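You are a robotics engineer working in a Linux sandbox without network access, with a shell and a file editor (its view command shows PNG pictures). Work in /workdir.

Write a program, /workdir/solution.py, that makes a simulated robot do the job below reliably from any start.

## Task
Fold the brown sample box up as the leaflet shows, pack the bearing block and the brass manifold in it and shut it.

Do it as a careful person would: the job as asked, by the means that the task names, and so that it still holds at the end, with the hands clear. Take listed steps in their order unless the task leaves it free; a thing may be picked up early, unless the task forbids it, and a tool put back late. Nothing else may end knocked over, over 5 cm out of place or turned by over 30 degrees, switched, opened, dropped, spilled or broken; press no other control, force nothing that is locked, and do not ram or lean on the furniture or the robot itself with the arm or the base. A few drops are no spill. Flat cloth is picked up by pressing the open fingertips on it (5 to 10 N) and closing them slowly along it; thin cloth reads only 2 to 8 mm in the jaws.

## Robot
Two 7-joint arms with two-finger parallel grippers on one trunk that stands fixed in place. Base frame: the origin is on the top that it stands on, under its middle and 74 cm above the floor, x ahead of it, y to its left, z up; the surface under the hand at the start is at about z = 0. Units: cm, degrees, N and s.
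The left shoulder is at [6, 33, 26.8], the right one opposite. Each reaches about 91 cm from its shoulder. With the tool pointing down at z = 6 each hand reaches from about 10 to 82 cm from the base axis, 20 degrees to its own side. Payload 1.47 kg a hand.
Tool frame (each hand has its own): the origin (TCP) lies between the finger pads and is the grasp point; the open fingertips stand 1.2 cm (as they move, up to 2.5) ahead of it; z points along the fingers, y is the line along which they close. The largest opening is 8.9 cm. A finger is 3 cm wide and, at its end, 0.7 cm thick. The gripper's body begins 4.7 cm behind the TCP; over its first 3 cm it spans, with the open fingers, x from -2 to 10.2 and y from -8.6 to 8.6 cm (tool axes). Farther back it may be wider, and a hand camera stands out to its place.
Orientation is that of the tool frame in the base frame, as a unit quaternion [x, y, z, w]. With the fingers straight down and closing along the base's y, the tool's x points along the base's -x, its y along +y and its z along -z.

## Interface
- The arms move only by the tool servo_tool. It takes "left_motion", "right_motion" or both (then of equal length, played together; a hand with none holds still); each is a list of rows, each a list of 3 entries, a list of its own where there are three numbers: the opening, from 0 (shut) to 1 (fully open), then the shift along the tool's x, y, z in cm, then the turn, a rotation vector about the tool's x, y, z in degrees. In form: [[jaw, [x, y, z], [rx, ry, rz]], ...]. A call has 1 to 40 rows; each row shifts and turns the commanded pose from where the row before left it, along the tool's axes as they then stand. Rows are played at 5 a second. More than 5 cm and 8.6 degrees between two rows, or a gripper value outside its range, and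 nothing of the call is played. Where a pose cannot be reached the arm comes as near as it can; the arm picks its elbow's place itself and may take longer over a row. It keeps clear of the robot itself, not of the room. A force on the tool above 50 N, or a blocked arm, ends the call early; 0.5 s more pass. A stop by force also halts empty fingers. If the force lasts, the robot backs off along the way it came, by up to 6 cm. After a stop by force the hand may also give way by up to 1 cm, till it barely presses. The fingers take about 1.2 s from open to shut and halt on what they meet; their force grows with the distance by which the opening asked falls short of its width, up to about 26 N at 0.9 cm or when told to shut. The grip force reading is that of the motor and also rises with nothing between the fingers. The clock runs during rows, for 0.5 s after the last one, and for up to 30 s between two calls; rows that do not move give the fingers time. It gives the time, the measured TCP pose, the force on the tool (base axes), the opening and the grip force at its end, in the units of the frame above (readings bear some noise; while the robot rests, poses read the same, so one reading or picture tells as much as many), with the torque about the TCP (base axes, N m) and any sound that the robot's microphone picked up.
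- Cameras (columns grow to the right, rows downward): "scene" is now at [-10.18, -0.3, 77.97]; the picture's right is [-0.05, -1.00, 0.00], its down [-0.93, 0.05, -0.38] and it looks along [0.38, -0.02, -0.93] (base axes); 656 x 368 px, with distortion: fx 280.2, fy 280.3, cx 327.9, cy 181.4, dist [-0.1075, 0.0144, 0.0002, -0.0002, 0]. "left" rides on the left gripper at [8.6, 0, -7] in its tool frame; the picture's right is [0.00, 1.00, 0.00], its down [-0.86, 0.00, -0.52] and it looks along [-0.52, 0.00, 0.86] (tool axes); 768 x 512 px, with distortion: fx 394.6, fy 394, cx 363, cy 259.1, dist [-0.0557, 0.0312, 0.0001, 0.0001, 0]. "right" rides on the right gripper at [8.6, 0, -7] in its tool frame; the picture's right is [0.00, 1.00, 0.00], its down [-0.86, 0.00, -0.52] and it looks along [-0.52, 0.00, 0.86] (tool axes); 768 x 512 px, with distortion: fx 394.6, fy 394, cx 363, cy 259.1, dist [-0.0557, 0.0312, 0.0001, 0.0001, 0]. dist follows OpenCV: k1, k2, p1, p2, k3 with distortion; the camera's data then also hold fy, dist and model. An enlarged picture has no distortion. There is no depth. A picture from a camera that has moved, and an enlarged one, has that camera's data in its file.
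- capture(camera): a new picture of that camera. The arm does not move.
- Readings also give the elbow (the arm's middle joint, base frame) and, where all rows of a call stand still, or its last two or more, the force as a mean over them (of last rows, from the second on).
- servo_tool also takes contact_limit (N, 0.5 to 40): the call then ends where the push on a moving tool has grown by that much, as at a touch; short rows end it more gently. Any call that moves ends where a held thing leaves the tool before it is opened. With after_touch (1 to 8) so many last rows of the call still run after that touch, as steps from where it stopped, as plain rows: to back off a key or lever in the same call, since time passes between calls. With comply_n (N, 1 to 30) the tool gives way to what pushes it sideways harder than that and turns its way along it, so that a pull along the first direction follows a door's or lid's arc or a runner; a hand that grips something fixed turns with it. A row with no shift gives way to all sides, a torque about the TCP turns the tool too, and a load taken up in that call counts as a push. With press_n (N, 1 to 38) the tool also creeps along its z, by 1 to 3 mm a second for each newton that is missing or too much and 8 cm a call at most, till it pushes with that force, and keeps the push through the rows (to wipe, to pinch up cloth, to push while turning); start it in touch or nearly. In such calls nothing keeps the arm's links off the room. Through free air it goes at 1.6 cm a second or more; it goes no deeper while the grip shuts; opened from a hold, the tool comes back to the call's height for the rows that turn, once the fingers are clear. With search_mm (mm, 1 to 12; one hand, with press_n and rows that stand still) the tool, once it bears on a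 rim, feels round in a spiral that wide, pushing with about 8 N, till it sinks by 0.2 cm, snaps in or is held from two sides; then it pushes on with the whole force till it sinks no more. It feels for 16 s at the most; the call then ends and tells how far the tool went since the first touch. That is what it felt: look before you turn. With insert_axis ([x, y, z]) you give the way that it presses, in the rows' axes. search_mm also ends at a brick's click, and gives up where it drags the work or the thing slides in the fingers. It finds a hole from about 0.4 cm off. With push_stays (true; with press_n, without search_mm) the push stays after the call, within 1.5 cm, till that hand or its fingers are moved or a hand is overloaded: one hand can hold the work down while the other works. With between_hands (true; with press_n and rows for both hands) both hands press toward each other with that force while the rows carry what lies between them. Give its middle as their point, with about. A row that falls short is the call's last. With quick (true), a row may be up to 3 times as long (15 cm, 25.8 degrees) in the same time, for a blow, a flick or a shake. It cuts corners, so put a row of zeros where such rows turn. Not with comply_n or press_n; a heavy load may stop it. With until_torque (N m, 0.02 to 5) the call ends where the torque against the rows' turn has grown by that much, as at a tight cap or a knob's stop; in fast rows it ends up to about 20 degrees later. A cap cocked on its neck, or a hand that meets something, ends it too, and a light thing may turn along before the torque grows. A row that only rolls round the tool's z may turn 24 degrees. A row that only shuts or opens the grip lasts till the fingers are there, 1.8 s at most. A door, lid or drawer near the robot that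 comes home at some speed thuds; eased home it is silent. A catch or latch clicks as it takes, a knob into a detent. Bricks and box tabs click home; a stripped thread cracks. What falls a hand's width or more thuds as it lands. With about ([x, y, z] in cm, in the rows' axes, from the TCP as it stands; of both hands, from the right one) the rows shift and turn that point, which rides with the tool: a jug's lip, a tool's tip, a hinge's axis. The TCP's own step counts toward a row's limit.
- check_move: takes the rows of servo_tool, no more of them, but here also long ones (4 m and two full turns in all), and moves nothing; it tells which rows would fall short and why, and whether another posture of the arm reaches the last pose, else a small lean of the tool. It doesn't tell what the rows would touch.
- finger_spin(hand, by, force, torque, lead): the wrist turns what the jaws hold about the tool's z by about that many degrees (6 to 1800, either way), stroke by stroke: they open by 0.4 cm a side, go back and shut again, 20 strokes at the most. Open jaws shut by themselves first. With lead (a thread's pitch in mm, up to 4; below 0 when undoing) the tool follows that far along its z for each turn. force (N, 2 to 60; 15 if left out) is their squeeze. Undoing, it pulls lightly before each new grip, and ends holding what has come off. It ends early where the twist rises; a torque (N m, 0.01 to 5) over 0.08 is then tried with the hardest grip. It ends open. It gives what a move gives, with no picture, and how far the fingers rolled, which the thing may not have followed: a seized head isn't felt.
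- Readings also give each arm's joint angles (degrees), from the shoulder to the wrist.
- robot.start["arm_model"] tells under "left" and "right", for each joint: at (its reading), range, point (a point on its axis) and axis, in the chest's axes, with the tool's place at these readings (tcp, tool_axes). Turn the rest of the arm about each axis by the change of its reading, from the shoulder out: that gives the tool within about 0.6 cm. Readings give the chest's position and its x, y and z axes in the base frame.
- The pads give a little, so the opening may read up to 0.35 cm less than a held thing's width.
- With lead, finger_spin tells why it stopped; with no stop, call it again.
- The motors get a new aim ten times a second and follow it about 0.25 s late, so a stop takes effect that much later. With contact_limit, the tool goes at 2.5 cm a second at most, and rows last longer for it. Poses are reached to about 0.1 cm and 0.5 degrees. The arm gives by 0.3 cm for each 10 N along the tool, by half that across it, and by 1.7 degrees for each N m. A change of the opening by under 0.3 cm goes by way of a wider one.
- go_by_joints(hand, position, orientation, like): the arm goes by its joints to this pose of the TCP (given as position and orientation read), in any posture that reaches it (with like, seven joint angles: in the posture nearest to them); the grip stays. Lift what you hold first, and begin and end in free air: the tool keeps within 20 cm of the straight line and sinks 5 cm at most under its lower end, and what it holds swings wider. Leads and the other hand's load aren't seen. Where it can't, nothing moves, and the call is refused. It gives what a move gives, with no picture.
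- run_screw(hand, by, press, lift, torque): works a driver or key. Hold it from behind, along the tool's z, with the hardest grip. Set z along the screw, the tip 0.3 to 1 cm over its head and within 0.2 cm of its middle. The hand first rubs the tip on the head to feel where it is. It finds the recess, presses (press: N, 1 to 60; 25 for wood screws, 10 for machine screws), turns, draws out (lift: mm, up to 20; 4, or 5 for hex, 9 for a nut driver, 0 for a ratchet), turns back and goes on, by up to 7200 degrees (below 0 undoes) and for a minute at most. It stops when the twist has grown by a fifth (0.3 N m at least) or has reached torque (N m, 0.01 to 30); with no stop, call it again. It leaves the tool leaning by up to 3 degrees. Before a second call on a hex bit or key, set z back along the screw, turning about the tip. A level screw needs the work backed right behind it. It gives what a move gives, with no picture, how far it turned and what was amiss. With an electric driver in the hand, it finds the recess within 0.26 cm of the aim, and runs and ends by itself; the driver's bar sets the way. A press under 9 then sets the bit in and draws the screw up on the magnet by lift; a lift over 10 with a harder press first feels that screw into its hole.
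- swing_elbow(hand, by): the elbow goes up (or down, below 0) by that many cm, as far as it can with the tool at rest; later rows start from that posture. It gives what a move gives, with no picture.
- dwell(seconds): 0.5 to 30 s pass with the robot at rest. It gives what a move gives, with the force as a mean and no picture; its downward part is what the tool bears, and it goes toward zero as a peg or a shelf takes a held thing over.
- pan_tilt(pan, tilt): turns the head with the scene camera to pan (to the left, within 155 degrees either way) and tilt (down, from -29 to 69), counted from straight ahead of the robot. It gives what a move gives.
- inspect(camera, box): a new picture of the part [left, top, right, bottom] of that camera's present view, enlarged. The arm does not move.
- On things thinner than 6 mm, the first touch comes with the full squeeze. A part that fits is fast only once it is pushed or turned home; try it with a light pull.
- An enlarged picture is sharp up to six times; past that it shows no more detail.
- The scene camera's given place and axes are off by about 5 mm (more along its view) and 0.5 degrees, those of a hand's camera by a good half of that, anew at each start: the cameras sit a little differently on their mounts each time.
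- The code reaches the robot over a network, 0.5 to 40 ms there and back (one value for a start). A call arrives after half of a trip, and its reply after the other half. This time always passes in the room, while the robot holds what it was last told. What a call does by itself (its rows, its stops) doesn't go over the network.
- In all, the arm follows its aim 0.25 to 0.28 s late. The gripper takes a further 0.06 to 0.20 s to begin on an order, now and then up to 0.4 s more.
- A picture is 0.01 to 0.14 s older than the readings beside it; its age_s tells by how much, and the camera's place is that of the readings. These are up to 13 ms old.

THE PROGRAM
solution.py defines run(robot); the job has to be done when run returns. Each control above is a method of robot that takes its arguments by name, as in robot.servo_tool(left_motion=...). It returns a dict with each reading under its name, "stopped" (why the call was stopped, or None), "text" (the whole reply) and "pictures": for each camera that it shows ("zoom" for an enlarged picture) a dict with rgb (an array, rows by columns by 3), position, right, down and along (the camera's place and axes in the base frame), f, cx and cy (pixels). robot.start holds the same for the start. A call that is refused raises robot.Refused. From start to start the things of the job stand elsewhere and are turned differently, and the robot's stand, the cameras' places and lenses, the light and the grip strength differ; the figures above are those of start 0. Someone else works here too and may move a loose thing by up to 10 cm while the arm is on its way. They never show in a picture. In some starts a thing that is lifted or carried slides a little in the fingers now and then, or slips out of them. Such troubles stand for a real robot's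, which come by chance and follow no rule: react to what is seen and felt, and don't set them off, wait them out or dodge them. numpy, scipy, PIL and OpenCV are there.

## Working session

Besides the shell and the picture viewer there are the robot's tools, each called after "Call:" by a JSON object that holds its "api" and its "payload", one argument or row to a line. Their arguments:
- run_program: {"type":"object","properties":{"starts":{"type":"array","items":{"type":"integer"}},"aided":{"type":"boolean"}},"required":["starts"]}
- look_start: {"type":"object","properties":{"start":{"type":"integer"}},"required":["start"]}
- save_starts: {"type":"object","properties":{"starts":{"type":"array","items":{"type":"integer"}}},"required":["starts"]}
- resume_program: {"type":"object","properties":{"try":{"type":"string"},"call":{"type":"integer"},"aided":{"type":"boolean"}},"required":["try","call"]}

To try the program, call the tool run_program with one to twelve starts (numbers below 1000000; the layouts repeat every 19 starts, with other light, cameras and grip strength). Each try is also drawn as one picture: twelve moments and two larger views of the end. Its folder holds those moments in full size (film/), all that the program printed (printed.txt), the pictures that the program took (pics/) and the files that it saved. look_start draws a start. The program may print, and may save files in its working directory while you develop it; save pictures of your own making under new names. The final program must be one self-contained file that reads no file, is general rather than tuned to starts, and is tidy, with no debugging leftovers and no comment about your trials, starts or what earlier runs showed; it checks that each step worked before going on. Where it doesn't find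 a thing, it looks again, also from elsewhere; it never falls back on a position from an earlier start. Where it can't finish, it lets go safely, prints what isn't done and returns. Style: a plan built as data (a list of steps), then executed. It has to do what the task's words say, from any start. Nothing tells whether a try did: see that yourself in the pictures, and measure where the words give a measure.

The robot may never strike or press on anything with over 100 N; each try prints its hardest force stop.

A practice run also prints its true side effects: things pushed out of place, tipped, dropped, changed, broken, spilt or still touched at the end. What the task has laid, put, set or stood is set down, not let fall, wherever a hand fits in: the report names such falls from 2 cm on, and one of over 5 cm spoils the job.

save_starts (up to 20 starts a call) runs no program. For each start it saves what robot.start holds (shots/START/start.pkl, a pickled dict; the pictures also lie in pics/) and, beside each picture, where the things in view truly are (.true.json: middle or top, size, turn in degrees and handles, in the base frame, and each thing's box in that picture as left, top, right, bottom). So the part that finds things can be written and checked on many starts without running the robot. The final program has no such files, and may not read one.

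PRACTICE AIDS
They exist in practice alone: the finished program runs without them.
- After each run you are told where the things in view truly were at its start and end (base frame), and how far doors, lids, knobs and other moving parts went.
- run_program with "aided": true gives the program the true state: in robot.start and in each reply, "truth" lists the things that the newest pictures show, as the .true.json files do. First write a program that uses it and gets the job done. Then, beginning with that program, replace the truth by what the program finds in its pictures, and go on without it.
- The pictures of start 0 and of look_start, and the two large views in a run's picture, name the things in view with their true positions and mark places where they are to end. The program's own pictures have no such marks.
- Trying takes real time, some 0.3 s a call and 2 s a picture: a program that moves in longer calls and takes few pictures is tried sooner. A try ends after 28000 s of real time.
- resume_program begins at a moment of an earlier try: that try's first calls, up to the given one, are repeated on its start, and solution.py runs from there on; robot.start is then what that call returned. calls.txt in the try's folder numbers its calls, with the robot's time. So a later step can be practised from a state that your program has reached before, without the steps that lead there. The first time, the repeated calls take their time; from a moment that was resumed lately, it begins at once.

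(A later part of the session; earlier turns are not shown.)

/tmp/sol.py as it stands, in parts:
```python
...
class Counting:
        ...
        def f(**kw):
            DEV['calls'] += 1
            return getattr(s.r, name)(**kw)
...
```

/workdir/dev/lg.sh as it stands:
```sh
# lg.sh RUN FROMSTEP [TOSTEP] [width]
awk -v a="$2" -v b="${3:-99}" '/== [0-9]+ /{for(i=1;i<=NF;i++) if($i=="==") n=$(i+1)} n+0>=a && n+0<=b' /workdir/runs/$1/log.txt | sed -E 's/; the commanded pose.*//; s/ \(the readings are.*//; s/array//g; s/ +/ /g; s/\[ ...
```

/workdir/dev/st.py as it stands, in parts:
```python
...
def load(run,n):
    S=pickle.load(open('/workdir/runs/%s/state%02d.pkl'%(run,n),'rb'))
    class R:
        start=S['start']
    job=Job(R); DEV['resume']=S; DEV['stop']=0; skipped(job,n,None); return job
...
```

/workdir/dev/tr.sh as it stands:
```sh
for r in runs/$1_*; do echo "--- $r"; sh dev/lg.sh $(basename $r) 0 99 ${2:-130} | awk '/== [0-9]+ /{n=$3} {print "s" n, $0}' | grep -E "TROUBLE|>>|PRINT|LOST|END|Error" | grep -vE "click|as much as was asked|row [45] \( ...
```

Call:
{"api": "run_program", "payload": {
  "starts": [99,103,104,107,109,111,112,102,96,106,101,105],
  "aided": true
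}}

```text
start 99: the program ran to its end; ended at 716 s after 419 calls; force stops 0; side effects: none; picture: runs/092_start99/film.png
truly, at the start (base frame, cm): brown sample box middle [3.3, -16.3, 0.2], turned -6.0 degrees; bearing block middle [53.3, -41.4, 0.9], turned -67.0 degrees; brown sample box inside top [3.4, -16.1, 0.3], turned -6.0 degrees; brass manifold middle [23.4, 36.6, 0.9], turned -153.0 degrees; leaflet middle [34.7, 4.6, 13.3], turned -87.0 degrees; stapler arm middle [34.5, -35.9, 4.1], turned to -0.0 degrees (shut 0.0, open 9.0); stapler middle [34.5, -36.0, 1.6], turned 77.0 degrees; brown sample box right back ear middle [15.8, -6.8, 0.2], turned to 0.0 degrees (shut 90.0, open 0.0); brown sample box right lid wing middle [15.8, 4.2, 0.2], turned to 0.0 degrees (shut 90.0, open 0.0); brown sample box right side middle [14.7, -17.5, 0.2], turned to -0.0 degrees (shut 90.0, open 0.0); brown sample box right front ear middle [13.6, -28.2, 0.2], turned to -0.0 degrees (shut 90.0, open 0.0)
truly, at the end (base frame, cm): brown sample box middle [24.5, -12.9, 0.2], turned 1.0 degrees; bearing block middle [53.3, -41.4, 0.9], turned -67.0 degrees; brown sample box inside top [24.5, -12.8, 0.3], turned 1.0 degrees; brown sample box right lid wing middle [34.4, 8.3, 4.1], turned to 0.5 degrees (shut 90.0, open 0.0); brown sample box right back ear middle [30.1, -4.8, 2.9], turned to 85.4 degrees (shut 90.0, open 0.0); brown sample box lid middle [24.1, 7.8, 4.0], turned to -0.6 degrees (shut 90.0, open 0.0); leaflet middle [50.2, 4.8, 13.3], turned -90.0 degrees; brown sample box back wall middle [24.3, -2.1, 1.0], turned to 17.4 degrees (shut 90.0, open 0.0); brown sample box right side middle [33.2, -12.8, 2.9], turned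 to 89.9 degrees (shut 90.0, open 0.0); brown sample box lid flap middle [23.9, 17.3, 6.9], turned to 0.1 degrees (shut 90.0, open 0.0); brown sample box left back ear middle [18.6, -4.9, 3.0], turned to 84.1 degrees (shut 90.0, open 0.0); brown sample box left lid wing middle [13.8, 7.9, 4.1], turned to 0.2 degrees (shut 90.0, open 0.0); brown sample box wall top middle [24.6, -20.8, 5.7], turned to 81.8 degrees (shut 90.0, open 0.0); brown sample box right front ear middle [30.4, -20.7, 2.9], turned to 89.6 degrees (shut 90.0, open 0.0); brown sample box left side middle [15.8, -13.1, 2.9], turned to 88.8 degrees (shut 90.0, open 0.0); brown sample box inner wall middle [24.6, -20.4, 3.0], turned to 97.4 degrees (shut 90.0, open 0.0)
truly, parts that move: stapler arm turns from 0 (shut) to 9 (open) degrees: -0 at the start, -0 to -0 on the way, -0 at the end; brown sample box right back ear turns from 90 (shut) to 0 (open) degrees: 0 at the start, -16.3 to 146.8 on the way, 85.4 at the end; brown sample box right lid wing turns from 90 (shut) to 0 (open) degrees: 0 at the start, 0 to 0.6 on the way, 0.5 at the end; brown sample box right side turns from 90 (shut) to 0 (open) degrees: -0 at the start, -0 to 142.1 on the way, 89.9 at the end; brown sample box right front ear turns from 90 (shut) to 0 (open) degrees: -0 at the start, -16.3 to 148.4 on the way, 89.6 at the end; brown sample box lid flap turns from 90 (shut) to 0 (open) degrees: 0 at the start, 0 to 0.1 on the way, 0.1 at the end; brown sample box lid turns from 90 (shut) to 0 (open) degrees: 0 at the start, -0.6 to 0.1 on the way, -0.6 at the end; brown sample box back wall turns from 90 (shut) to 0 (open) degrees: -0 at the start, -0.2 to 17.4 on the way, 17.4 at the end

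start 103: the program ran to its end; ended at 1112 s after 637 calls; force stops 0; side effects: none; picture: runs/092_start103/film.png
truly, at the start (base frame, cm): brown sample box middle [16.5, -2.5, 0.2], turned 7.0 degrees; bearing block middle [57.7, -10.8, 0.9], turned 13.0 degrees; brown sample box inside top [16.5, -2.3, 0.3], turned 7.0 degrees; brass manifold middle [24.2, 43.5, 0.9], turned -47.0 degrees; leaflet middle [40.2, 11.9, 13.3], turned -85.0 degrees; stapler arm middle [39.5, -20.9, 4.1], turned to -0.0 degrees (shut 0.0, open 9.0); brown sample box right side middle [27.8, -1.0, 0.2], turned to -0.0 degrees (shut 90.0, open 0.0); brown sample box right front ear middle [29.2, -11.7, 0.2], turned to -0.0 degrees (shut 90.0, open 0.0); stapler middle [39.5, -21.0, 1.6], turned 77.0 degrees; brown sample box right back ear middle [26.5, 9.6, 0.2], turned to 0.0 degrees (shut 90.0, open 0.0); brown sample box front wall middle [17.9, -13.3, 0.2], turned to -0.0 degrees (shut 90.0, open 0.0); brown sample box wall top middle [18.3, -16.4, 0.2], turned to -0.0 degrees (shut 90.0, open 0.0); brown sample box inner wall middle [18.6, -19.4, 0.2], turned to -0.0 degrees (shut 90.0, open 0.0); brown sample box back wall middle [15.2, 8.4, 0.2], turned to -0.0 degrees (shut 90.0, open 0.0); brown sample box right lid wing middle [24.1, 20.3, 0.2], turned to 0.0 degrees (shut 90.0, open 0.0); notebook middle [50.0, 61.0, 0.7], turned -82.0 degrees
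truly, at the end (base frame, cm): brown sample box middle [22.1, -19.7, 0.2], turned 0.0 degrees; brown sample box wall top middle [22.1, -27.6, 5.7], turned to 81.2 degrees (shut 90.0, open 0.0)
truly, parts that move: stapler arm turns from 0 (shut) to 9 (open) degrees: -0 at the start, -0 to 5.4 on the way, -0 at the end; brown sample box right side turns from 90 (shut) to 0 (open) degrees: -0 at the start, -0 to 142.9 on the way, 90 at the end; brown sample box right front ear turns from 90 (shut) to 0 (open) degrees: -0 at the start, -18.4 to 146.8 on the way, 89.6 at the end; brown sample box right back ear turns from 90 (shut) to 0 (open) degrees: 0 at the start, -18.4 to 147 on the way, 89.5 at the end; brown sample box front wall turns from 90 (shut) to 0 (open) degrees: -0 at the start, -0.1 to 92.2 on the way, 89.6 at the end; brown sample box wall top turns from 90 (shut) to 0 (open) degrees: -0 at the start, -0.8 to 97.1 on the way, 81.2 at the end; brown sample box inner wall turns from 90 (shut) to 0 (open) degrees: -0 at the start, -0 to 109.5 on the way, 98 at the end; brown sample box back wall turns from 90 (shut) to 0 (open) degrees: -0 at the start, -0.1 to 90.5 on the way, 87.7 at the end

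start 104: the program ran to its end; ended at 1029 s after 587 calls; force stops 1, the hardest at 50 N; side effects: none; picture: runs/092_start104/film.png
truly, at the start (base frame, cm): brown sample box middle [16.6, 11.4, 0.2], turned 17.0 degrees; bearing block middle [55.8, -15.6, 0.9], turned -57.0 degrees; brown sample box inside top [16.5, 11.5, 0.3], turned 17.0 degrees; brass manifold middle [22.2, 55.9, 0.9], turned 114.0 degrees; leaflet middle [44.8, 20.0, 13.3], turned -89.0 degrees; brown sample box right front ear middle [30.6, 4.3, 0.2], turned to -0.0 degrees (shut 90.0, open 0.0); brown sample box right side middle [27.5, 14.6, 0.2], turned to -0.0 degrees (shut 90.0, open 0.0); stapler arm middle [39.5, -15.9, 4.1], turned to -0.0 degrees (shut 0.0, open 9.0); brown sample box front wall middle [19.7, 0.9, 0.2], turned to -0.0 degrees (shut 90.0, open 0.0); brown sample box wall top middle [20.6, -2.1, 0.2], turned to -0.0 degrees (shut 90.0, open 0.0); stapler middle [39.5, -16.0, 1.6], turned 77.0 degrees; brown sample box inner wall middle [21.4, -5.0, 0.2], turned to -0.0 degrees (shut 90.0, open 0.0); brown sample box right back ear middle [24.4, 24.9, 0.2], turned to 0.0 degrees (shut 90.0, open 0.0); brown sample box back wall middle [13.5, 21.8, 0.2], turned to -0.0 degrees (shut 90.0, open 0.0); brown sample box lid flap middle [7.7, 41.3, 0.2], turned to 0.0 degrees (shut 90.0, open 0.0); brown sample box left front ear middle [8.7, -2.2, 0.2], turned to -0.0 degrees (shut 90.0, open 0.0)
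truly, at the end (base frame, cm): brown sample box middle [21.9, -16.2, 0.2], turned 0.0 degrees; brown sample box wall top middle [22.0, -24.1, 5.7], turned to 81.5 degrees (shut 90.0, open 0.0)
truly, parts that move: brown sample box right front ear turns from 90 (shut) to 0 (open) degrees: -0 at the start, -18.2 to 148.3 on the way, 89.6 at the end; brown sample box right side turns from 90 (shut) to 0 (open) degrees: -0 at the start, -0 to 142.9 on the way, 90.2 at the end; stapler arm turns from 0 (shut) to 9 (open) degrees: -0 at the start, -0 to -0 on the way, -0 at the end; brown sample box front wall turns from 90 (shut) to 0 (open) degrees: -0 at the start, -0.1 to 93.9 on the way, 89.6 at the end; brown sample box wall top turns from 90 (shut) to 0 (open) degrees: -0 at the start, -0.5 to 97.6 on the way, 81.5 at the end; brown sample box inner wall turns from 90 (shut) to 0 (open) degrees: -0 at the start, -0 to 110 on the way, 97.7 at the end; brown sample box right back ear turns from 90 (shut) to 0 (open) degrees: 0 at the start, -18.1 to 146.8 on the way, 89.5 at the end; brown sample box back wall turns from 90 (shut) to 0 (open) degrees: -0 at the start, -0 to 90.5 on the way, 87.7 at the end

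start 107: the program ran to its end; ended at 1024 s after 581 calls; force stops 0; side effects: none; picture: runs/092_start107/film.png
truly, at the start (base frame, cm): brown sample box middle [1.7, -17.7, 0.2], turned -4.0 degrees; bearing block middle [50.9, -42.0, 0.9], turned -179.0 degrees; brown sample box inside top [1.7, -17.5, 0.3], turned -4.0 degrees; brass manifold middle [33.9, 26.1, 0.9], turned -66.0 degrees; leaflet middle [39.3, -8.5, 13.3], turned -86.0 degrees; stapler arm middle [39.5, -40.9, 4.1], turned to -0.0 degrees (shut 0.0, open 9.0); stapler middle [39.5, -41.0, 1.6], turned 77.0 degrees; brown sample box right back ear middle [13.9, -7.9, 0.2], turned to 0.0 degrees (shut 90.0, open 0.0); brown sample box right lid wing middle [13.6, 3.1, 0.2], turned to 0.0 degrees (shut 90.0, open 0.0); brown sample box right side middle [13.0, -18.6, 0.2], turned to -0.0 degrees (shut 90.0, open 0.0)
truly, at the end (base frame, cm): brown sample box middle [18.0, -16.5, 0.2], turned 1.0 degrees; stapler arm middle [39.5, -40.9, 4.1], turned to -0.0 degrees (shut 0.0, open 9.0); brown sample box wall top middle [18.1, -24.4, 5.7], turned to 84.0 degrees (shut 90.0, open 0.0)
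truly, parts that move: stapler arm turns from 0 (shut) to 9 (open) degrees: -0 at the start, -0 to -0 on the way, -0 at the end; brown sample box right back ear turns from 90 (shut) to 0 (open) degrees: 0 at the start, -17.7 to 147.7 on the way, 89.5 at the end; brown sample box right lid wing turns from 90 (shut) to 0 (open) degrees: 0 at the start, 0 to 157.3 on the way, 92.6 at the end; brown sample box right side turns from 90 (shut) to 0 (open) degrees: -0 at the start, -0.1 to 142.7 on the way, 90 at the end; brown sample box lid flap turns from 90 (shut) to 0 (open) degrees: 0 at the start, 0 to 117.5 on the way, 87.6 at the end; brown sample box lid turns from 90 (shut) to 0 (open) degrees: 0 at the start, -0.7 to 92.2 on the way, 92.2 at the end; brown sample box back wall turns from 90 (shut) to 0 (open) degrees: -0 at the start, -0.4 to 90.5 on the way, 87.7 at the end; brown sample box left lid wing turns from 90 (shut) to 0 (open) degrees: 0 at the start, 0 to 156.4 on the way, 92 at the end

start 109: the program ran to its end; ended at 1020 s after 549 calls; force stops 0; side effects: none; picture: runs/092_start109/film.png
truly, at the start (base frame, cm): brown sample box middle [9.9, -17.8, 0.2], turned 3.0 degrees; bearing block middle [56.5, -15.1, 0.9], turned 87.0 degrees; brown sample box inside top [9.9, -17.7, 0.3], turned 3.0 degrees; brass manifold middle [26.5, 24.6, 0.9], turned -21.0 degrees; leaflet middle [38.6, -6.1, 13.3], turned -101.0 degrees; stapler arm middle [39.5, -40.9, 4.1], turned to -0.0 degrees (shut 0.0, open 9.0); stapler middle [39.5, -41.0, 1.6], turned 77.0 degrees; brown sample box right lid wing middle [18.9, 4.4, 0.2], turned to 0.0 degrees (shut 90.0, open 0.0); brown sample box right front ear middle [21.9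, -27.9, 0.2], turned to -0.0 degrees (shut 90.0, open 0.0); brown sample box right back ear middle [20.6, -6.4, 0.2], turned to 0.0 degrees (shut 90.0, open 0.0); brown sample box right side middle [21.3, -17.2, 0.2], turned to -0.0 degrees (shut 90.0, open 0.0); brown sample box lid middle [8.7, 3.5, 0.2], turned to 0.0 degrees (shut 90.0, open 0.0); brown sample box lid flap middle [8.1, 13.4, 0.2], turned to 0.0 degrees (shut 90.0, open 0.0); brown sample box back wall middle [9.2, -6.9, 0.2], turned to -0.0 degrees (shut 90.0, open 0.0); brown sample box front wall middle [10.5, -28.7, 0.2], turned to -0.0 degrees (shut 90.0, open 0.0); brown sample box wall top middle [10.7, -31.8, 0.2], turned to -0.0 degrees (shut 90.0, open 0.0)
truly, at the end (base frame, cm): brown sample box middle [15.9, -9.6, 0.2], turned 0.0 degrees; brown sample box inside top [15.9, -9.5, 0.3], turned 0.0 degrees; stapler arm middle [39.5, -40.9, 4.1], turned to -0.0 degrees (shut 0.0, open 9.0)
truly, parts that move: stapler arm turns from 0 (shut) to 9 (open) degrees: -0 at the start, -0 to -0 on the way, -0 at the end; brown sample box right lid wing turns from 90 (shut) to 0 (open) degrees: 0 at the start, 0 to 155.3 on the way, 91.6 at the end; brown sample box right front ear turns from 90 (shut) to 0 (open) degrees: -0 at the start, -19.5 to 148.8 on the way, 89.6 at the end; brown sample box right back ear turns from 90 (shut) to 0 (open) degrees: 0 at the start, -19.5 to 147.6 on the way, 89.5 at the end; brown sample box right side turns from 90 (shut) to 0 (open) degrees: -0 at the start, -0 to 143.3 on the way, 90.2 at the end; brown sample box lid turns from 90 (shut) to 0 (open) degrees: 0 at the start, -0.8 to 92.3 on the way, 92.3 at the end; brown sample box lid flap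 turns from 90 (shut) to 0 (open) degrees: 0 at the start, 0 to 113.3 on the way, 87.5 at the end; brown sample box back wall turns from 90 (shut) to 0 (open) degrees: -0 at the start, -0.1 to 90.5 on the way, 87.8 at the end

start 111: the program ran to its end; ended at 1185 s after 694 calls; force stops 1, the hardest at 50 N; side effects: none; picture: runs/092_start111/film.png
truly, at the start (base frame, cm): brown sample box middle [5.1, 16.6, 0.2], turned -4.0 degrees; bearing block middle [50.1, -0.6, 0.9], turned 117.0 degrees; brown sample box inside top [5.1, 16.8, 0.3], turned -4.0 degrees; brass manifold middle [25.9, 45.7, 0.9], turned -89.0 degrees; leaflet middle [30.7, 16.5, 13.3], turned -95.0 degrees; stapler arm middle [34.5, -15.9, 4.1], turned to -0.0 degrees (shut 0.0, open 9.0); stapler middle [34.5, -16.0, 1.6], turned 77.0 degrees; brown sample box right front ear middle [15.6, 5.0, 0.2], turned to -0.0 degrees (shut 90.0, open 0.0); brown sample box right side middle [16.5, 15.7, 0.2], turned to -0.0 degrees (shut 90.0, open 0.0); brown sample box lid flap middle [7.5, 47.8, 0.2], turned to 0.0 degrees (shut 90.0, open 0.0); brown sample box right back ear middle [17.3, 26.4, 0.2], turned to 0.0 degrees (shut 90.0, open 0.0)
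truly, at the end (base frame, cm): brown sample box middle [17.9, -16.8, 0.2], turned 1.0 degrees; brown sample box wall top middle [18.0, -24.6, 5.7], turned to 82.9 degrees (shut 90.0, open 0.0)
truly, parts that move: stapler arm turns from 0 (shut) to 9 (open) degrees: -0 at the start, -0 to -0 on the way, -0 at the end; brown sample box right front ear turns from 90 (shut) to 0 (open) degrees: -0 at the start, -17.9 to 148.4 on the way, 89.6 at the end; brown sample box right side turns from 90 (shut) to 0 (open) degrees: -0 at the start, -0 to 142.8 on the way, 89.9 at the end; brown sample box lid flap turns from 90 (shut) to 0 (open) degrees: 0 at the start, 0 to 116 on the way, 87.8 at the end; brown sample box right back ear turns from 90 (shut) to 0 (open) degrees: 0 at the start, -17.9 to 146.2 on the way, 89.5 at the end; brown sample box lid turns from 90 (shut) to 0 (open) degrees: 0 at the start, -0.6 to 92 on the way, 91.9 at the end; brown sample box back wall turns from 90 (shut) to 0 (open) degrees: -0 at the start, -0.1 to 90.5 on the way, 87.7 at the end; brown sample box left lid wing turns from 90 (shut) to 0 (open) degrees: 0 at the start, 0 to 154.7 on the way, 90.8 at the end

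start 112: the program ran to its end; ended at 1003 s after 562 calls; force stops 1, the hardest at 50 N; side effects: none; picture: runs/092_start112/film.png
truly, at the start (base frame, cm): brown sample box middle [6.0, 16.1, 0.2], turned 15.0 degrees; bearing block middle [50.4, -23.9, 0.9], turned 51.0 degrees; brown sample box inside top [6.0, 16.3, 0.3], turned 15.0 degrees; brass manifold middle [25.4, 52.4, 0.9], turned 128.0 degrees; leaflet middle [37.8, 18.4, 13.3], turned -91.0 degrees; stapler arm middle [39.5, -15.9, 4.1], turned to -0.0 degrees (shut 0.0, open 9.0); stapler middle [39.5, -16.0, 1.6], turned 77.0 degrees; brown sample box right front ear middle [19.8, 8.6, 0.2], turned to -0.0 degrees (shut 90.0, open 0.0); brown sample box right side middle [17.1, 19.0, 0.2], turned to -0.0 degrees (shut 90.0, open 0.0); brown sample box lid flap middle [-1.9, 46.4, 0.2], turned to 0.0 degrees (shut 90.0, open 0.0)
truly, at the end (base frame, cm): brown sample box middle [21.9, -16.5, 0.2], turned 0.0 degrees; brown sample box wall top middle [22.0, -24.3, 5.7], turned to 81.8 degrees (shut 90.0, open 0.0)
truly, parts that move: stapler arm turns from 0 (shut) to 9 (open) degrees: -0 at the start, -0 to 7.2 on the way, -0 at the end; brown sample box right front ear turns from 90 (shut) to 0 (open) degrees: -0 at the start, -17 to 147.1 on the way, 89.6 at the end; brown sample box right side turns from 90 (shut) to 0 (open) degrees: -0 at the start, -0 to 142.4 on the way, 90 at the end; brown sample box lid flap turns from 90 (shut) to 0 (open) degrees: 0 at the start, 0 to 111.4 on the way, 88.1 at the end; brown sample box right back ear turns from 90 (shut) to 0 (open) degrees: 0 at the start, -17 to 147.7 on the way, 89.5 at the end; brown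 sample box lid turns from 90 (shut) to 0 (open) degrees: 0 at the start, -0.7 to 91.8 on the way, 91.8 at the end; brown sample box back wall turns from 90 (shut) to 0 (open) degrees: -0 at the start, -0.1 to 90.5 on the way, 88.2 at the end; brown sample box front wall turns from 90 (shut) to 0 (open) degrees: -0 at the start, -0.1 to 93.6 on the way, 89.5 at the end

start 102: the program ran to its end; ended at 1157 s after 635 calls; force stops 0; side effects: none; picture: runs/092_start102/film.png
truly, at the start (base frame, cm): brown sample box middle [23.6, 26.1, 0.2], turned -63.0 degrees; bearing block middle [25.4, -23.1, 0.9], turned -111.0 degrees; brown sample box inside top [23.7, 26.2, 0.3], turned -63.0 degrees; brass manifold middle [55.4, 48.3, 0.9], turned -168.0 degrees; leaflet middle [49.4, 8.5, 13.3], turned -134.0 degrees; brown sample box left lid wing middle [38.1, 45.2, 0.2], turned to 0.0 degrees (shut 90.0, open 0.0); brown sample box lid middle [42.5, 35.9, 0.2], turned to 0.0 degrees (shut 90.0, open 0.0); brown sample box lid flap middle [51.4, 40.4, 0.2], turned to 0.0 degrees (shut 90.0, open 0.0); brown sample box left back ear middle [27.9, 41.1, 0.2], turned to 0.0 degrees (shut 90.0, open 0.0); brown sample box back wall middle [33.3, 31.1, 0.2], turned to -0.0 degrees (shut 90.0, open 0.0); brown sample box right back ear middle [38.4, 20.9, 0.2], turned to 0.0 degrees (shut 90.0, open 0.0); brown sample box right side middle [28.8, 15.9, 0.2], turned to -0.0 degrees (shut 90.0, open 0.0); brown sample box right lid wing middle [47.5, 26.8, 0.2], turned to 0.0 degrees (shut 90.0, open 0.0); brown sample box left side middle [18.3, 36.2, 0.2], turned to -0.0 degrees (shut 90.0, open 0.0); stapler arm middle [20.3, -14.4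, 4.1], turned to -0.0 degrees (shut 0.0, open 9.0); brown sample box right front ear middle [19.2, 11.0, 0.2], turned to -0.0 degrees (shut 90.0, open 0.0)
truly, at the end (base frame, cm): brown sample box middle [17.9, 4.5, 0.2], turned 0.0 degrees; brown sample box inside top [17.9, 4.6, 0.3], turned 0.0 degrees
truly, parts that move: brown sample box left lid wing turns from 90 (shut) to 0 (open) degrees: 0 at the start, 0 to 156.9 on the way, 92.3 at the end; brown sample box lid turns from 90 (shut) to 0 (open) degrees: 0 at the start, -0.7 to 92.2 on the way, 92.2 at the end; brown sample box lid flap turns from 90 (shut) to 0 (open) degrees: 0 at the start, 0 to 113.5 on the way, 87.6 at the end; brown sample box left back ear turns from 90 (shut) to 0 (open) degrees: 0 at the start, -24.9 to 147.6 on the way, 89.6 at the end; brown sample box back wall turns from 90 (shut) to 0 (open) degrees: -0 at the start, -0.1 to 90.5 on the way, 87.7 at the end; brown sample box right back ear turns from 90 (shut) to 0 (open) degrees: 0 at the start, -21 to 147.3 on the way, 89.5 at the end; brown sample box right side turns from 90 (shut) to 0 (open) degrees: -0 at the start, -0.1 to 143.9 on the way, 89.9 at the end; brown sample box right lid wing turns from 90 (shut) to 0 (open) degrees: 0 at the start, 0 to 156.2 on the way, 92.1 at the end

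start 96: the program ran to its end; ended at 1104 s after 662 calls; force stops 0; side effects: none; picture: runs/092_start96/film.png
truly, at the start (base frame, cm): brown sample box middle [-0.3, -16.4, 0.2], turned -9.0 degrees; bearing block middle [50.4, -42.5, 0.9], turned -180.0 degrees; brown sample box inside top [-0.3, -16.2, 0.3], turned -9.0 degrees; brass manifold middle [28.7, 32.1, 0.9], turned -148.0 degrees; leaflet middle [33.0, -0.2, 13.3], turned -94.0 degrees; stapler arm middle [34.5, -35.9, 4.1], turned to -0.0 degrees (shut 0.0, open 9.0); stapler middle [34.5, -36.0, 1.6], turned 77.0 degrees; brown sample box right back ear middle [12.5, -7.4, 0.2], turned to 0.0 degrees (shut 90.0, open 0.0); brown sample box right lid wing middle [13.1, 3.5, 0.2], turned to 0.0 degrees (shut 90.0, open 0.0); brown sample box right side middle [11.0, -18.1, 0.2], turned to -0.0 degrees (shut 90.0, open 0.0)
truly, at the end (base frame, cm): brown sample box middle [10.0, -16.9, 0.2], turned 1.0 degrees; brown sample box inside top [10.0, -16.7, 0.3], turned 1.0 degrees; stapler arm middle [34.5, -35.9, 4.1], turned to -0.0 degrees (shut 0.0, open 9.0)
truly, parts that move: stapler arm turns from 0 (shut) to 9 (open) degrees: -0 at the start, -0 to -0 on the way, -0 at the end; brown sample box right back ear turns from 90 (shut) to 0 (open) degrees: 0 at the start, -20.8 to 145.5 on the way, 89.5 at the end; brown sample box right lid wing turns from 90 (shut) to 0 (open) degrees: 0 at the start, 0 to 157.4 on the way, 92.9 at the end; brown sample box right side turns from 90 (shut) to 0 (open) degrees: -0 at the start, -0.1 to 143.8 on the way, 89.9 at the end; brown sample box lid flap turns from 90 (shut) to 0 (open) degrees: 0 at the start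, 0 to 113.6 on the way, 87.8 at the end; brown sample box lid turns from 90 (shut) to 0 (open) degrees: 0 at the start, -0.7 to 92.1 on the way, 92.1 at the end; brown sample box back wall turns from 90 (shut) to 0 (open) degrees: -0 at the start, -0.3 to 90.5 on the way, 88 at the end; brown sample box left lid wing turns from 90 (shut) to 0 (open) degrees: 0 at the start, 0 to 156.5 on the way, 92.4 at the end

start 106: the program ran to its end; ended at 1125 s after 636 calls; force stops 2, the hardest at 50 N; side effects: none; picture: runs/092_start106/film.png
truly, at the start (base frame, cm): brown sample box middle [1.8, -16.0, 0.2], turned -8.0 degrees; bearing block middle [49.5, -56.1, 0.9], turned -50.0 degrees; brown sample box inside top [1.8, -15.9, 0.3], turned -8.0 degrees; brass manifold middle [21.6, 24.5, 0.9], turned -19.0 degrees; stapler arm middle [34.5, -45.9, 4.1], turned to -0.0 degrees (shut 0.0, open 9.0); leaflet middle [39.3, -9.5, 13.3], turned -93.0 degrees; stapler middle [34.5, -46.0, 1.6], turned 77.0 degrees; brown sample box right back ear middle [14.6, -7.0, 0.2], turned to 0.0 degrees (shut 90.0, open 0.0); brown sample box right lid wing middle [15.1, 3.9, 0.2], turned to 0.0 degrees (shut 90.0, open 0.0); brown sample box right side middle [13.1, -17.7, 0.2], turned to -0.0 degrees (shut 90.0, open 0.0)
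truly, at the end (base frame, cm): brown sample box middle [17.9, -16.0, 0.2], turned 0.0 degrees; stapler arm middle [34.5, -45.9, 4.1], turned to -0.0 degrees (shut 0.0, open 9.0)
truly, parts that move: stapler arm turns from 0 (shut) to 9 (open) degrees: -0 at the start, -0 to -0 on the way, -0 at the end; brown sample box right back ear turns from 90 (shut) to 0 (open) degrees: 0 at the start, -19.8 to 147.9 on the way, 89.5 at the end; brown sample box right lid wing turns from 90 (shut) to 0 (open) degrees: 0 at the start, 0 to 156 on the way, 92.2 at the end; brown sample box right side turns from 90 (shut) to 0 (open) degrees: -0 at the start, -0.1 to 143.5 on the way, 90.1 at the end; brown sample box lid flap turns from 90 (shut) to 0 (open) degrees: 0 at the start, 0 to 113.9 on the way, 88.4 at the end; brown sample box lid turns from 90 (shut) to 0 (open) degrees: 0 at the start, -0.7 to 91.5 on the way, 91.5 at the end; brown sample box back wall turns from 90 (shut) to 0 (open) degrees: -0 at the start, -0.2 to 90.5 on the way, 88.4 at the end; brown sample box left lid wing turns from 90 (shut) to 0 (open) degrees: 0 at the start, 0 to 155.7 on the way, 91.9 at the end

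start 101: the program ran to its end; ended at 1250 s after 691 calls; force stops 0; side effects: none; picture: runs/092_start101/film.png
truly, at the start (base frame, cm): brown sample box middle [24.7, 29.7, 0.2], turned -36.0 degrees; bearing block middle [36.7, -20.9, 0.9], turned 55.0 degrees; brown sample box inside top [24.8, 29.8, 0.3], turned -36.0 degrees; brass manifold middle [58.8, 42.0, 0.9], turned -41.0 degrees; leaflet middle [46.1, 9.1, 13.3], turned -133.0 degrees; brown sample box lid middle [37.1, 47.0, 0.2], turned to 0.0 degrees (shut 90.0, open 0.0); brown sample box lid flap middle [42.9, 55.1, 0.2], turned to 0.0 degrees (shut 90.0, open 0.0); brown sample box right lid wing middle [45.7, 41.3, 0.2], turned to 0.0 degrees (shut 90.0, open 0.0); brown sample box right front ear middle [27.8, 14.3, 0.2], turned to -0.0 degrees (shut 90.0, open 0.0); stapler arm middle [20.3, -14.4, 4.1], turned to -0.0 degrees (shut 0.0, open 9.0); brown sample box left lid wing middle [28.9, 53.3, 0.2], turned to 0.0 degrees (shut 90.0, open 0.0); brown sample box back wall middle [31.1, 38.6, 0.2], turned to -0.0 degrees (shut 90.0, open 0.0); brown sample box right back ear middle [40.3, 31.8, 0.2], turned to 0.0 degrees (shut 90.0, open 0.0); stapler middle [20.2, -14.5, 1.6], turned 32.0 degrees; brown sample box right side middle [34.0, 23.0, 0.2], turned to -0.0 degrees (shut 90.0, open 0.0); brown sample box inner wall middle [14.8, 15.8, 0.2], turned to -0.0 degrees (shut 90.0, open 0.0)
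truly, at the end (base frame, cm): brown sample box middle [23.9, 19.6, 0.2], turned 0.0 degrees
truly, parts that move: brown sample box lid turns from 90 (shut) to 0 (open) degrees: 0 at the start, -0.6 to 92.3 on the way, 92.3 at the end; brown sample box lid flap turns from 90 (shut) to 0 (open) degrees: 0 at the start, 0 to 112.5 on the way, 87.5 at the end; brown sample box right lid wing turns from 90 (shut) to 0 (open) degrees: 0 at the start, 0 to 155.8 on the way, 91.9 at the end; brown sample box right front ear turns from 90 (shut) to 0 (open) degrees: -0 at the start, -22.9 to 148.5 on the way, 89.6 at the end; stapler arm turns from 0 (shut) to 9 (open) degrees: -0 at the start, -0 to -0 on the way, -0 at the end; brown sample box left lid wing turns from 90 (shut) to 0 (open) degrees: 0 at the start, 0 to 153.8 on the way, 90.8 at the end; brown sample box back wall turns from 90 (shut) to 0 (open) degrees: -0 at the start, -0 to 90.5 on the way, 87.7 at the end; brown sample box right back ear turns from 90 (shut) to 0 (open) degrees: 0 at the start, -22.9 to 147 on the way, 89.5 at the end

start 105: the program ran to its end; ended at 100 s after 64 calls; force stops 0; side effects: none; picture: runs/092_start105/film.png
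truly, at the start (base frame, cm): brown sample box middle [15.3, -13.6, 0.2], turned 2.0 degrees; bearing block middle [59.3, -10.3, 0.9], turned 134.0 degrees; brown sample box inside top [15.3, -13.4, 0.3], turned 2.0 degrees; brass manifold middle [30.4, 34.0, 0.9], turned 74.0 degrees; leaflet middle [41.2, 0.6, 13.3], turned -95.0 degrees; stapler arm middle [39.5, -30.9, 4.1], turned to -0.0 degrees (shut 0.0, open 9.0); stapler middle [39.5, -31.0, 1.6], turned 77.0 degrees; brown sample box right front ear middle [27.1, -23.9, 0.2], turned to -0.0 degrees (shut 90.0, open 0.0); brown sample box right lid wing middle [24.7, 8.5, 0.2], turned to 0.0 degrees (shut 90.0, open 0.0); brown sample box right back ear middle [26.2, -2.4, 0.2], turned to 0.0 degrees (shut 90.0, open 0.0); brown sample box right side middle [26.7, -13.1, 0.2], turned to -0.0 degrees (shut 90.0, open 0.0); brown sample box inner wall middle [16.0, -30.6, 0.2], turned to -0.0 degrees (shut 90.0, open 0.0); brown sample box wall top middle [15.9, -27.6, 0.2], turned to -0.0 degrees (shut 90.0, open 0.0); brown sample box front wall middle [15.7, -24.5, 0.2], turned to -0.0 degrees (shut 90.0, open 0.0); brown sample box lid middle [14.4, 7.7, 0.2], turned to 0.0 degrees (shut 90.0, open 0.0)
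truly, at the end (base frame, cm): brown sample box middle [15.3, -13.6, 0.2], turned 2.0 degrees; bearing block middle [59.3, -10.3, 0.9], turned 134.0 degrees; brown sample box inside top [15.3, -13.4, 0.3], turned 2.0 degrees; brass manifold middle [30.4, 34.0, 0.9], turned 74.0 degrees; leaflet middle [41.2, 0.6, 13.3], turned -95.0 degrees; stapler arm middle [39.5, -30.9, 4.1], turned to -0.0 degrees (shut 0.0, open 9.0); stapler middle [39.5, -31.0, 1.6], turned 77.0 degrees; brown sample box right side middle [26.7, -13.1, 0.2], turned to -0.0 degrees (shut 90.0, open 0.0); notebook middle [50.0, 51.0, 0.7], turned -82.0 degrees; brown sample box right back ear middle [26.2, -2.4, 0.2], turned to 0.0 degrees (shut 90.0, open 0.0); brown sample box right front ear middle [27.1, -23.9, 0.2], turned to -0.0 degrees (shut 90.0, open 0.0)
truly, parts that move: stapler arm turns from 0 (shut) to 9 (open) degrees: -0 at the start, -0 to -0 on the way, -0 at the end; brown sample box right front ear turns from 90 (shut) to 0 (open) degrees: -0 at the start, -0 to -0 on the way, -0 at the end; brown sample box right lid wing turns from 90 (shut) to 0 (open) degrees: 0 at the start, 0 to 0 on the way, 0 at the end; brown sample box right back ear turns from 90 (shut) to 0 (open) degrees: 0 at the start, 0 to 0 on the way, 0 at the end; brown sample box right side turns from 90 (shut) to 0 (open) degrees: -0 at the start, -0 to -0 on the way, -0 at the end; brown sample box inner wall turns from 90 (shut) to 0 (open) degrees: -0 at the start, -0 to -0 on the way, -0 at the end; brown sample box wall top turns from 90 (shut) to 0 (open) degrees: -0 at the start, -0 to -0 on the way, -0 at the end; brown sample box front wall turns from 90 (shut) to 0 (open) degrees: -0 at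 the start, -0 to -0 on the way, -0 at the end
```

```bash
cd /workdir; sh dev/tr.sh 092 | cut -c1-170; grep -c "true up" runs/092_*/log.txt
```

```text
--- runs/092_start101
s2  106 >> stopped in row 10 (right hand): the held thing left the tool
s2  106 TROUBLE what was held slipped from the fingers
s20  993 TROUBLE the fingers met something on their way to the bearing block
s25  1250 PRINT The box is folded, packed and shut.
s25  1250 END call 691 real 2329
--- runs/092_start102
s25  1157 PRINT The box is folded, packed and shut.
s25  1157 END call 635 real 2244
--- runs/092_start103
s1  48 >> stopped in row 8 (right hand): the held thing left the tool
s1  48 TROUBLE what was held slipped from the fingers
s25  1112 PRINT The box is folded, packed and shut.
s25  1112 END call 637 real 2112
--- runs/092_start104
s3  111 >> stopped in row 8 (left hand): F passed its limit at 50 N
s14  531 >> stopped in row 1 (right hand): the held thing left the tool
s25  1029 PRINT The box is folded, packed and shut.
s25  1029 END call 587 real 2035
--- runs/092_start105
s1  44 TROUBLE the fingers met something on their way to the bearing block
s1  71 TROUBLE the fingers met something on their way to the bearing block
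s1  97 TROUBLE the fingers met something on their way to the bearing block
s1  100 PRINT Not done: move the leaflet away; clear the work area; lay the blank out; fold up the near side wall;
s1  100 END call 64 real 145
--- runs/092_start106
s3  89 >> left hand out of reach, approached as far as the arm can: row 4 (row 4: the arm would meet the robot's body; short by 0.3 c
s3  89 TROUBLE a pose was out of reach
s3  134 >> stopped in row 26 (right hand): F passed its limit at 50 N
s14  636 >> stopped in row 2 (left hand): F passed its limit at 50 N
s14  636 TROUBLE stopped in row 2 (left hand): F passed its limit at 50 N
s25  1125 PRINT The box is folded, packed and shut.
s25  1125 END call 636 real 2166
--- runs/092_start107
s21  864 TROUBLE the manifold is not in the fingers
s22  913 >> left hand out of reach, approached as far as the arm can: row 4 (row 4: the arm is stretched; short by 1.9 cm and 0.0 degr
s25  1024 PRINT The box is folded, packed and shut.
s25  1024 END call 581 real 2044
--- runs/092_start109
s25  1020 PRINT The box is folded, packed and shut.
s25  1020 END call 549 real 2058
--- runs/092_start111
s4  201 >> stopped in row 2 (right hand): F passed its limit at 50 N
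s4  201 TROUBLE stopped in row 2 (right hand): F passed its limit at 50 N
s25  1185 PRINT The box is folded, packed and shut.
s25  1185 END call 694 real 2220
--- runs/092_start112
s3  94 >> stopped in row 3 (left hand): F passed its limit at 50 N
s22  906 >> stopped in row 1 (left hand): the held thing left the tool
s25  1003 PRINT The box is folded, packed and shut.
s25  1003 END call 562 real 1998
--- runs/092_start96
s3  86 >> left hand out of reach, approached as far as the arm can: row 1 (row 1: the arm would meet the robot's body; short by 0.3 c
s3  86 TROUBLE a pose was out of reach
s25  1104 PRINT The box is folded, packed and shut.
s25  1104 END call 662 real 2188
--- runs/092_start99
s3  87 >> left hand out of reach, approached as far as the arm can: row 5 (row 5: the arm would meet the robot's body; short by 0.3 c
s3  87 TROUBLE a pose was out of reach
s15  711 >> stopped in row 19 (right hand): the held thing left the tool
s15  711 TROUBLE what was held slipped from the fingers
s15  715 TROUBLE go_by_joints was refused: it found no way there; nothing moved
s15  716 TROUBLE go_by_joints was refused: it found no way there; nothing moved
s15  716 PRINT Not done: fold the back wall; fold the far wing; fold the near wing; fold the flap; set the box on i
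s15  716 END call 419 real 1524
runs/092_start101/log.txt:8
runs/092_start102/log.txt:5
runs/092_start103/log.txt:39
runs/092_start104/log.txt:37
runs/092_start105/log.txt:3
runs/092_start106/log.txt:14
runs/092_start107/log.txt:29
runs/092_start109/log.txt:23
runs/092_start111/log.txt:43
runs/092_start112/log.txt:3
runs/092_start96/log.txt:32
runs/092_start99/log.txt:5
```

```bash
cd /workdir; sh dev/lg.sh 092_start99 15 16 200 | grep -v 'bear \|elbow\|by joints' | head -70;  sh dev/lg.sh 092_start105 0 1 200 | grep -v 'bear \|elbow\|by joints' | head -50
```

```text
 645 == 15 fold the back wall call 368 real 1400
 652 <90> box (27.5 -2.1 -0.6) err 0.01 0.16 0.4 bo=-2 fbe=90 ffe=90 nfe=90 f=90 s=90 i=90 sh 1.00
 652 <90> box (27.5 -2.1 -0.6) err 0.01 0.16 0.4 sh 1.00
 652 drag [('left', (0, 27, 0), ([0., 0., -1.])), ('right', (0, 12.3, 0), ([0., 0., -1.]))] [24.29 -16. -0.]
 659 <93> box (27.4 -2.2 -0.9) err -0.09 0.07 0.1 sh 0.93
 663 pressed l tip [27.85 24.77 0.26] err [0.04 0. 0.31] F [-2 1 11] w 0.01 [50 -21 -41 175 -33 26 42]
 663 pressed r tip [27.53 10.1 0.28] err [-0.06 0.04 0.33] F [-2 -3 6] w 0.0 [38 24 25 125 -18 34 76]
 673 dragged l tip [23.58 8.38 0.27] err [-0.01 0.1 0.32] F [1 6 13] w 0.01 [77 -5 -24 163 -6 22 59]
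 673 dragged r tip [23.79 -5.96 0.26] err [0.14 0.44 0.31] F [0 3 9] w 0.0 [28 -2 30 159 2 22 55]
 674 <96> box (24.9 -15.5 1.8) err -0.12 0.04 -0.2 sh 0.93
 674 drag [('left', (0, 27, 0), ([0., 0., -1.])), ('right', (0, 12.3, 0), ([0., 0., -1.]))] [24.29 -16. -0.]
 677 <99> box (24.9 -15.5 1.7) err -0.12 -0.01 -0.3 sh 0.93
 680 pressed l tip [24.1 11.52 0.26] err [0.04 0.04 0.31] F [-2 3 9] w 0.01 [77 -9 -31 167 -13 22 60]
 680 pressed r tip [24.46 -3.12 0.27] err [-0.05 0.11 0.32] F [-3 -4 10] w 0.0 [26 4 31 153 -5 24 62]
 682 dragged l tip [24.51 10.69 0.26] err [0.06 0.05 0.31] F [-1 6 11] w 0.01 [79 -8 -31 165 -11 22 56]
 682 dragged r tip [24.33 -3.68 0.27] err [0.19 0.37 0.32] F [1 2 7] w 0.0 [26 2 31 155 -3 22 63]
 684 <102> box (24.5 -16.0 0.5) err -0.03 0.06 -0.5 sh 0.93
 690 true up right [0.24 0.25]
 691 <104> box (24.6 -15.9 0.5) err 0.05 0.16 -0.5 sh 1.00
 691 <104> box (24.6 -15.9 0.5) err 0.05 0.16 -0.5 sh 1.00
 707 tray r tip [8.71 1.49 1.85] err [0.07 0.05 0.08] F [0 0 0] w 0.31 [96 -44 -103 167 -23 10 -77]
 711 >> stopped in row 19 (right hand): the held thing left the tool
 711 TROUBLE what was held slipped from the fingers
 711 l tip [17.66 73.77 37.47] err [0. 0. 0.] F [0 -1 1] w 0.01 [-54 -28 6 125 29 64 -57]
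 711 r tip [8.64 9.77 6.78] err [0. 0. 0.] F [-1 0 0] w 0.0 [96 41 -42 104 -3 86 -37]
 715 TROUBLE go_by_joints was refused: it found no way there; nothing moved
 715 l tip [17.66 73.76 37.47] err [-0. -0.01 0.] F [0 0 0] w 0.01 [-54 -28 6 125 29 64 -57]
 715 r tip [8.64 14.33 22.46] err [0.03 -0.08 0.02] F [0 0 0] w 0.0 [96 36 -44 83 -8 110 -42]
 716 TROUBLE go_by_joints was refused: it found no way there; nothing moved
 716 l tip [17.66 73.76 37.47] err [-0. -0.01 0.] F [0 0 0] w 0.01 [-54 -28 6 125 29 64 -57]
 716 r tip [8.64 14.33 22.46] err [0.03 -0.08 0.02] F [0 0 0] w 0.0 [96 36 -44 83 -8 110 -42]
 716 PRINT Not done: fold the back wall; fold the far wing; fold the near wing; fold the flap; set the box on i
 716 END call 419 real 1524
 0 == 0 look over the table call 0 real 0
 26 <5> leaflet (41.1 0.1 -5.1) err -0.10 -0.52 -0.1 
 26 <5> rail (65.8 10.6 -0.0) 
 26 <5> box (15.4 -14.0 2.2) err 0.06 -0.40 0.2 
 26 <5> stapler (39.6 -31.4 77.1) 
 26 <5> bearing block (59.4 -10.7 -46.0) err 0.10 -0.41 0.0 
 26 <5> manifold (30.5 33.5 73.1) err 0.10 -0.51 -0.9 
 26 == 1 move the leaflet away call 21 real 38
 26 leaflet to [55.38 0.07 -0.03] 45.87387568635037
 26 tight 0.34 to carry the bearing block
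 39 true up right [0.21 0.17]
 40 <6> bearing block (59.8 -10.2 -46.1) err 0.45 0.13 -0.1 sh 1.00
 40 tight -0.02 to carry the bearing block
 40 carry bearing block 0 right [58. -34. -46.] z [-0.24 0.25 -0.94] 43,4,6 42,-4,6 41,-12,6 40,-20,6
 44 >> stopped in row 1 (right hand): F changed by as much as was asked
 44 TROUBLE the fingers met something on their way to the bearing block
 44 l tip [28.78 71.03 37.35] err [0. 0. 0.] F [0 0 0] w 0.02 [10 -41 -40 126 -12 59 -25]
 44 r tip [42.37 4.57 2.01] err [0. 0. 0.] F [-1 1 1] w 6.26 [-6 44 32 94 -4 55 -113]
 58 <9> bearing block (59.6 -10.6 -48.5) err 0.32 -0.25 -2.5 
 58 leaflet to [55.38 0.07 -0.03] 45.87387568635037
 58 tight -0.07 to carry the bearing block
 67 true up right [0.34 0.35]
 68 <10> bearing block (59.7 -10.2 -46.2) err 0.44 0.12 -0.2 sh 1.00
 68 tight -0.02 to carry the bearing block
 68 carry bearing block 0 right [58. -34. -48.48] z [-0.23 0.26 -0.94] 43,4,6 42,-4,6 41,-12,6 40,-20,6
 71 >> stopped in row 1 (right hand): F changed by as much as was asked
 71 TROUBLE the fingers met something on their way to the bearing block
 71 l tip [28.92 70.92 37.35] err [0. 0. 0.] F [1 1 1] w 0.02 [-16 -31 -23 127 8 58 -41]
 71 r tip [42.36 4.53 2.18] err [0. 0. 0.] F [-1 0 1] w 6.19 [-2 42 26 93 1 56 -115]
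 83 <13> bearing block (59.6 -10.5 -48.3) err 0.34 -0.23 -2.3 
 83 leaflet to [55.38 0.07 -0.03] 45.87387568635037
 83 tight -0.07 to carry the bearing block
 87 true up left [0.28 0.29]
 93 <14> bearing block (59.7 -10.2 -46.1) err 0.44 0.15 -0.1 sh 1.00
 93 tight -0.00 to carry the bearing block
 93 carry bearing block 0 right [58. -34. -48.26] z [-0.23 0.26 -0.94] 43,4,6 42,-4,6 41,-12,6 40,-20,6
 97 >> stopped in row 1 (right hand): F changed by as much as was asked
 97 TROUBLE the fingers met something on their way to the bearing block
 97 l tip [28.82 70.96 37.46] err [0. 0. 0.] F [0 0 -1] w 0.02 [-15 -32 -24 126 7 58 -41]
 97 r tip [42.45 4.64 2.12] err [0. 0. 0.] F [-2 1 2] w 6.16 [-2 42 26 93 1 55 -116]
 100 PRINT Not done: move the leaflet away; clear the work area; lay the blank out; fold up the near side wall;
 100 END call 64 real 145
```

```bash
cd /workdir; python - <<'E'
import cv2,numpy as np,pickle
r='/workdir/runs/092_start105/'
import os; print(sorted(os.listdir(r+'film')))
a=cv2.imread(r+'p06.png'); f=sorted(os.listdir(r+'film'))
b=cv2.imread(r+'film/'+f[5]); print(b.shape)
cv2.imwrite('/workdir/v/a.png',np.hstack([a,cv2.resize(b,(int(b.shape[1]*512/b.shape[0]),512))]))
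d=pickle.load(open(r+'p06.pkl','rb')); print(d['truth'].get('bearing block'), d['position'])
E
sh dev/lg.sh 092_start101 20 20 200 | head -20; sh dev/lg.sh 092_start107 21 21 200 | head -20
```

```text
['00_0s.png', '01_17s.png', '02_18s.png', '03_32s.png', '04_39s.png', '05_52s.png', '06_58s.png', '07_67s.png', '08_73s.png', '09_83s.png', '10_93s.png', '11_100s.png']
(400, 640, 3)
{'name': 'bearing block', 'centre': [59.3, -10.3, 0.9], 'size': [8.4, 4.4, 1.7], 'yaw': 134.0, 'tilt': 0, 'foot_top_z': [0.0, 1.7]} [53.83 -4.94 24.44]
 971 == 20 pack the bearing block call 546 real 1967
 974 by joints left [39. -39. 3. 127. 2. 92. 132.] [-53. -28. 5. 125. 28. 64. -57.]
 980 by joints right [-18. -52. 2. 134. 2. 98. 73.] [-18. -49. -1. 133. 18. 104. -113.]
 986 <122> bearing block (26.0 -33.7 96.8) err 0.05 0.14 -0.2 sh 1.00
 990 carry bearing block 0 right [29.12 -15.82 90.57] z [-0. 0.34 -0.94] -0,-18,11 5,-12,11 5,-6,11
 993 >> stopped in row 1 (right hand): F changed by as much as was asked
 993 TROUBLE the fingers met something on their way to the bearing block
 993 l tip [16.26 73.69 37.42] err [0. 0. 0.] F [-1 0 -1] w 0.02 [-54 -28 6 125 29 64 -57]
 993 r tip [-0.17 -16.94 1.51] err [0. 0. 0.] F [0 0 3] w 7.43 [-12 -23 -4 176 27 38 -136]
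 1004 <125> bearing block (23.9 -38.2 101.9) err 0.16 0.07 -0.1 
 1012 <126> bearing block (23.7 -38.1 101.9) err 0.01 0.17 -0.1 sh 1.00
 1012 carry bearing block 0 right [29.12 -15.82 90.57] z [-0. 0.34 -0.94] -3,-20,6 2,-15,11 5,-9,11 4,-2,11
 1025 >> stopped in row 20 (right hand): F changed by as much as was asked
 1025 set r tip [29.12 -12.55 0.98] err [0. 0. 0.] F [0 -1 -1] w 4.42 [26 -7 14 166 65 19 -111]
 1028 <127> bearing block (29.2 -15.9 90.1) err 0.11 0.04 0.1 sh 1.00
 843 == 21 pack the manifold call 480 real 1742
 850 true up right [0.24 0.18]
 857 true up left [0.34 0.25]
 858 <102> manifold (48.1 25.9 -66.9) err 0.17 -0.03 0.1 sh 1.00
 858 carry manifold 0 left [30.06 -16.13 91.] z [0. 0. -1.] 22,42,6 19,36,6 15,31,15 13,25,15 13,17,15 13,10,11 13,3,11 11,-2,11 4,-0,11
 864 TROUBLE the manifold is not in the fingers
 864 l tip [22.36 41.68 0.52] err [0.11 -0. 0.27] F [0 0 0] w 0.01 [-28 17 36 137 -20 30 -43]
 864 r tip [14.21 -42.05 37.52] err [-0. 0.01 0.06] F [0 0 0] w 0.01 [3 -38 -36 126 -6 58 -30]
 868 elbow l tip [47.59 25.96 34.44] err [-0.48 0.09 -0.11] F [1 0 0] w 0.01 [-33 -14 37 105 8 86 -65]
 873 elbow r tip [41.5 -57.99 37.45] err [-0.01 0.01 -0.01] F [0 0 0] w 0.01 [-40 -28 -5 126 22 62 -52]
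 875 <105> manifold (46.5 19.4 -69.9) err 0.20 0.03 -1.9 
 878 true up right [0.21 0.14]
 883 true up left [0.4 0.15]
 884 <106> manifold (46.5 19.2 -68.0) err 0.21 -0.20 -0.0 sh 1.00
 884 carry manifold 0 left [30.06 -16.13 91.] z [-0.01 0.34 -0.94] 21,35,7 18,32,11 15,29,15 13,25,15 13,17,15 13,10,11 13,3,11 11,-2,11 4,-0,11
 903 set l tip [30.1 -15.13 1.01] err [0.05 0.16 0.05] F [0 0 -3] w 3.19 [-71 -65 116 84 45 82 131]
 906 <107> manifold (30.1 -16.3 90.9) err -0.01 0.15 -0.1 sh 1.00
```

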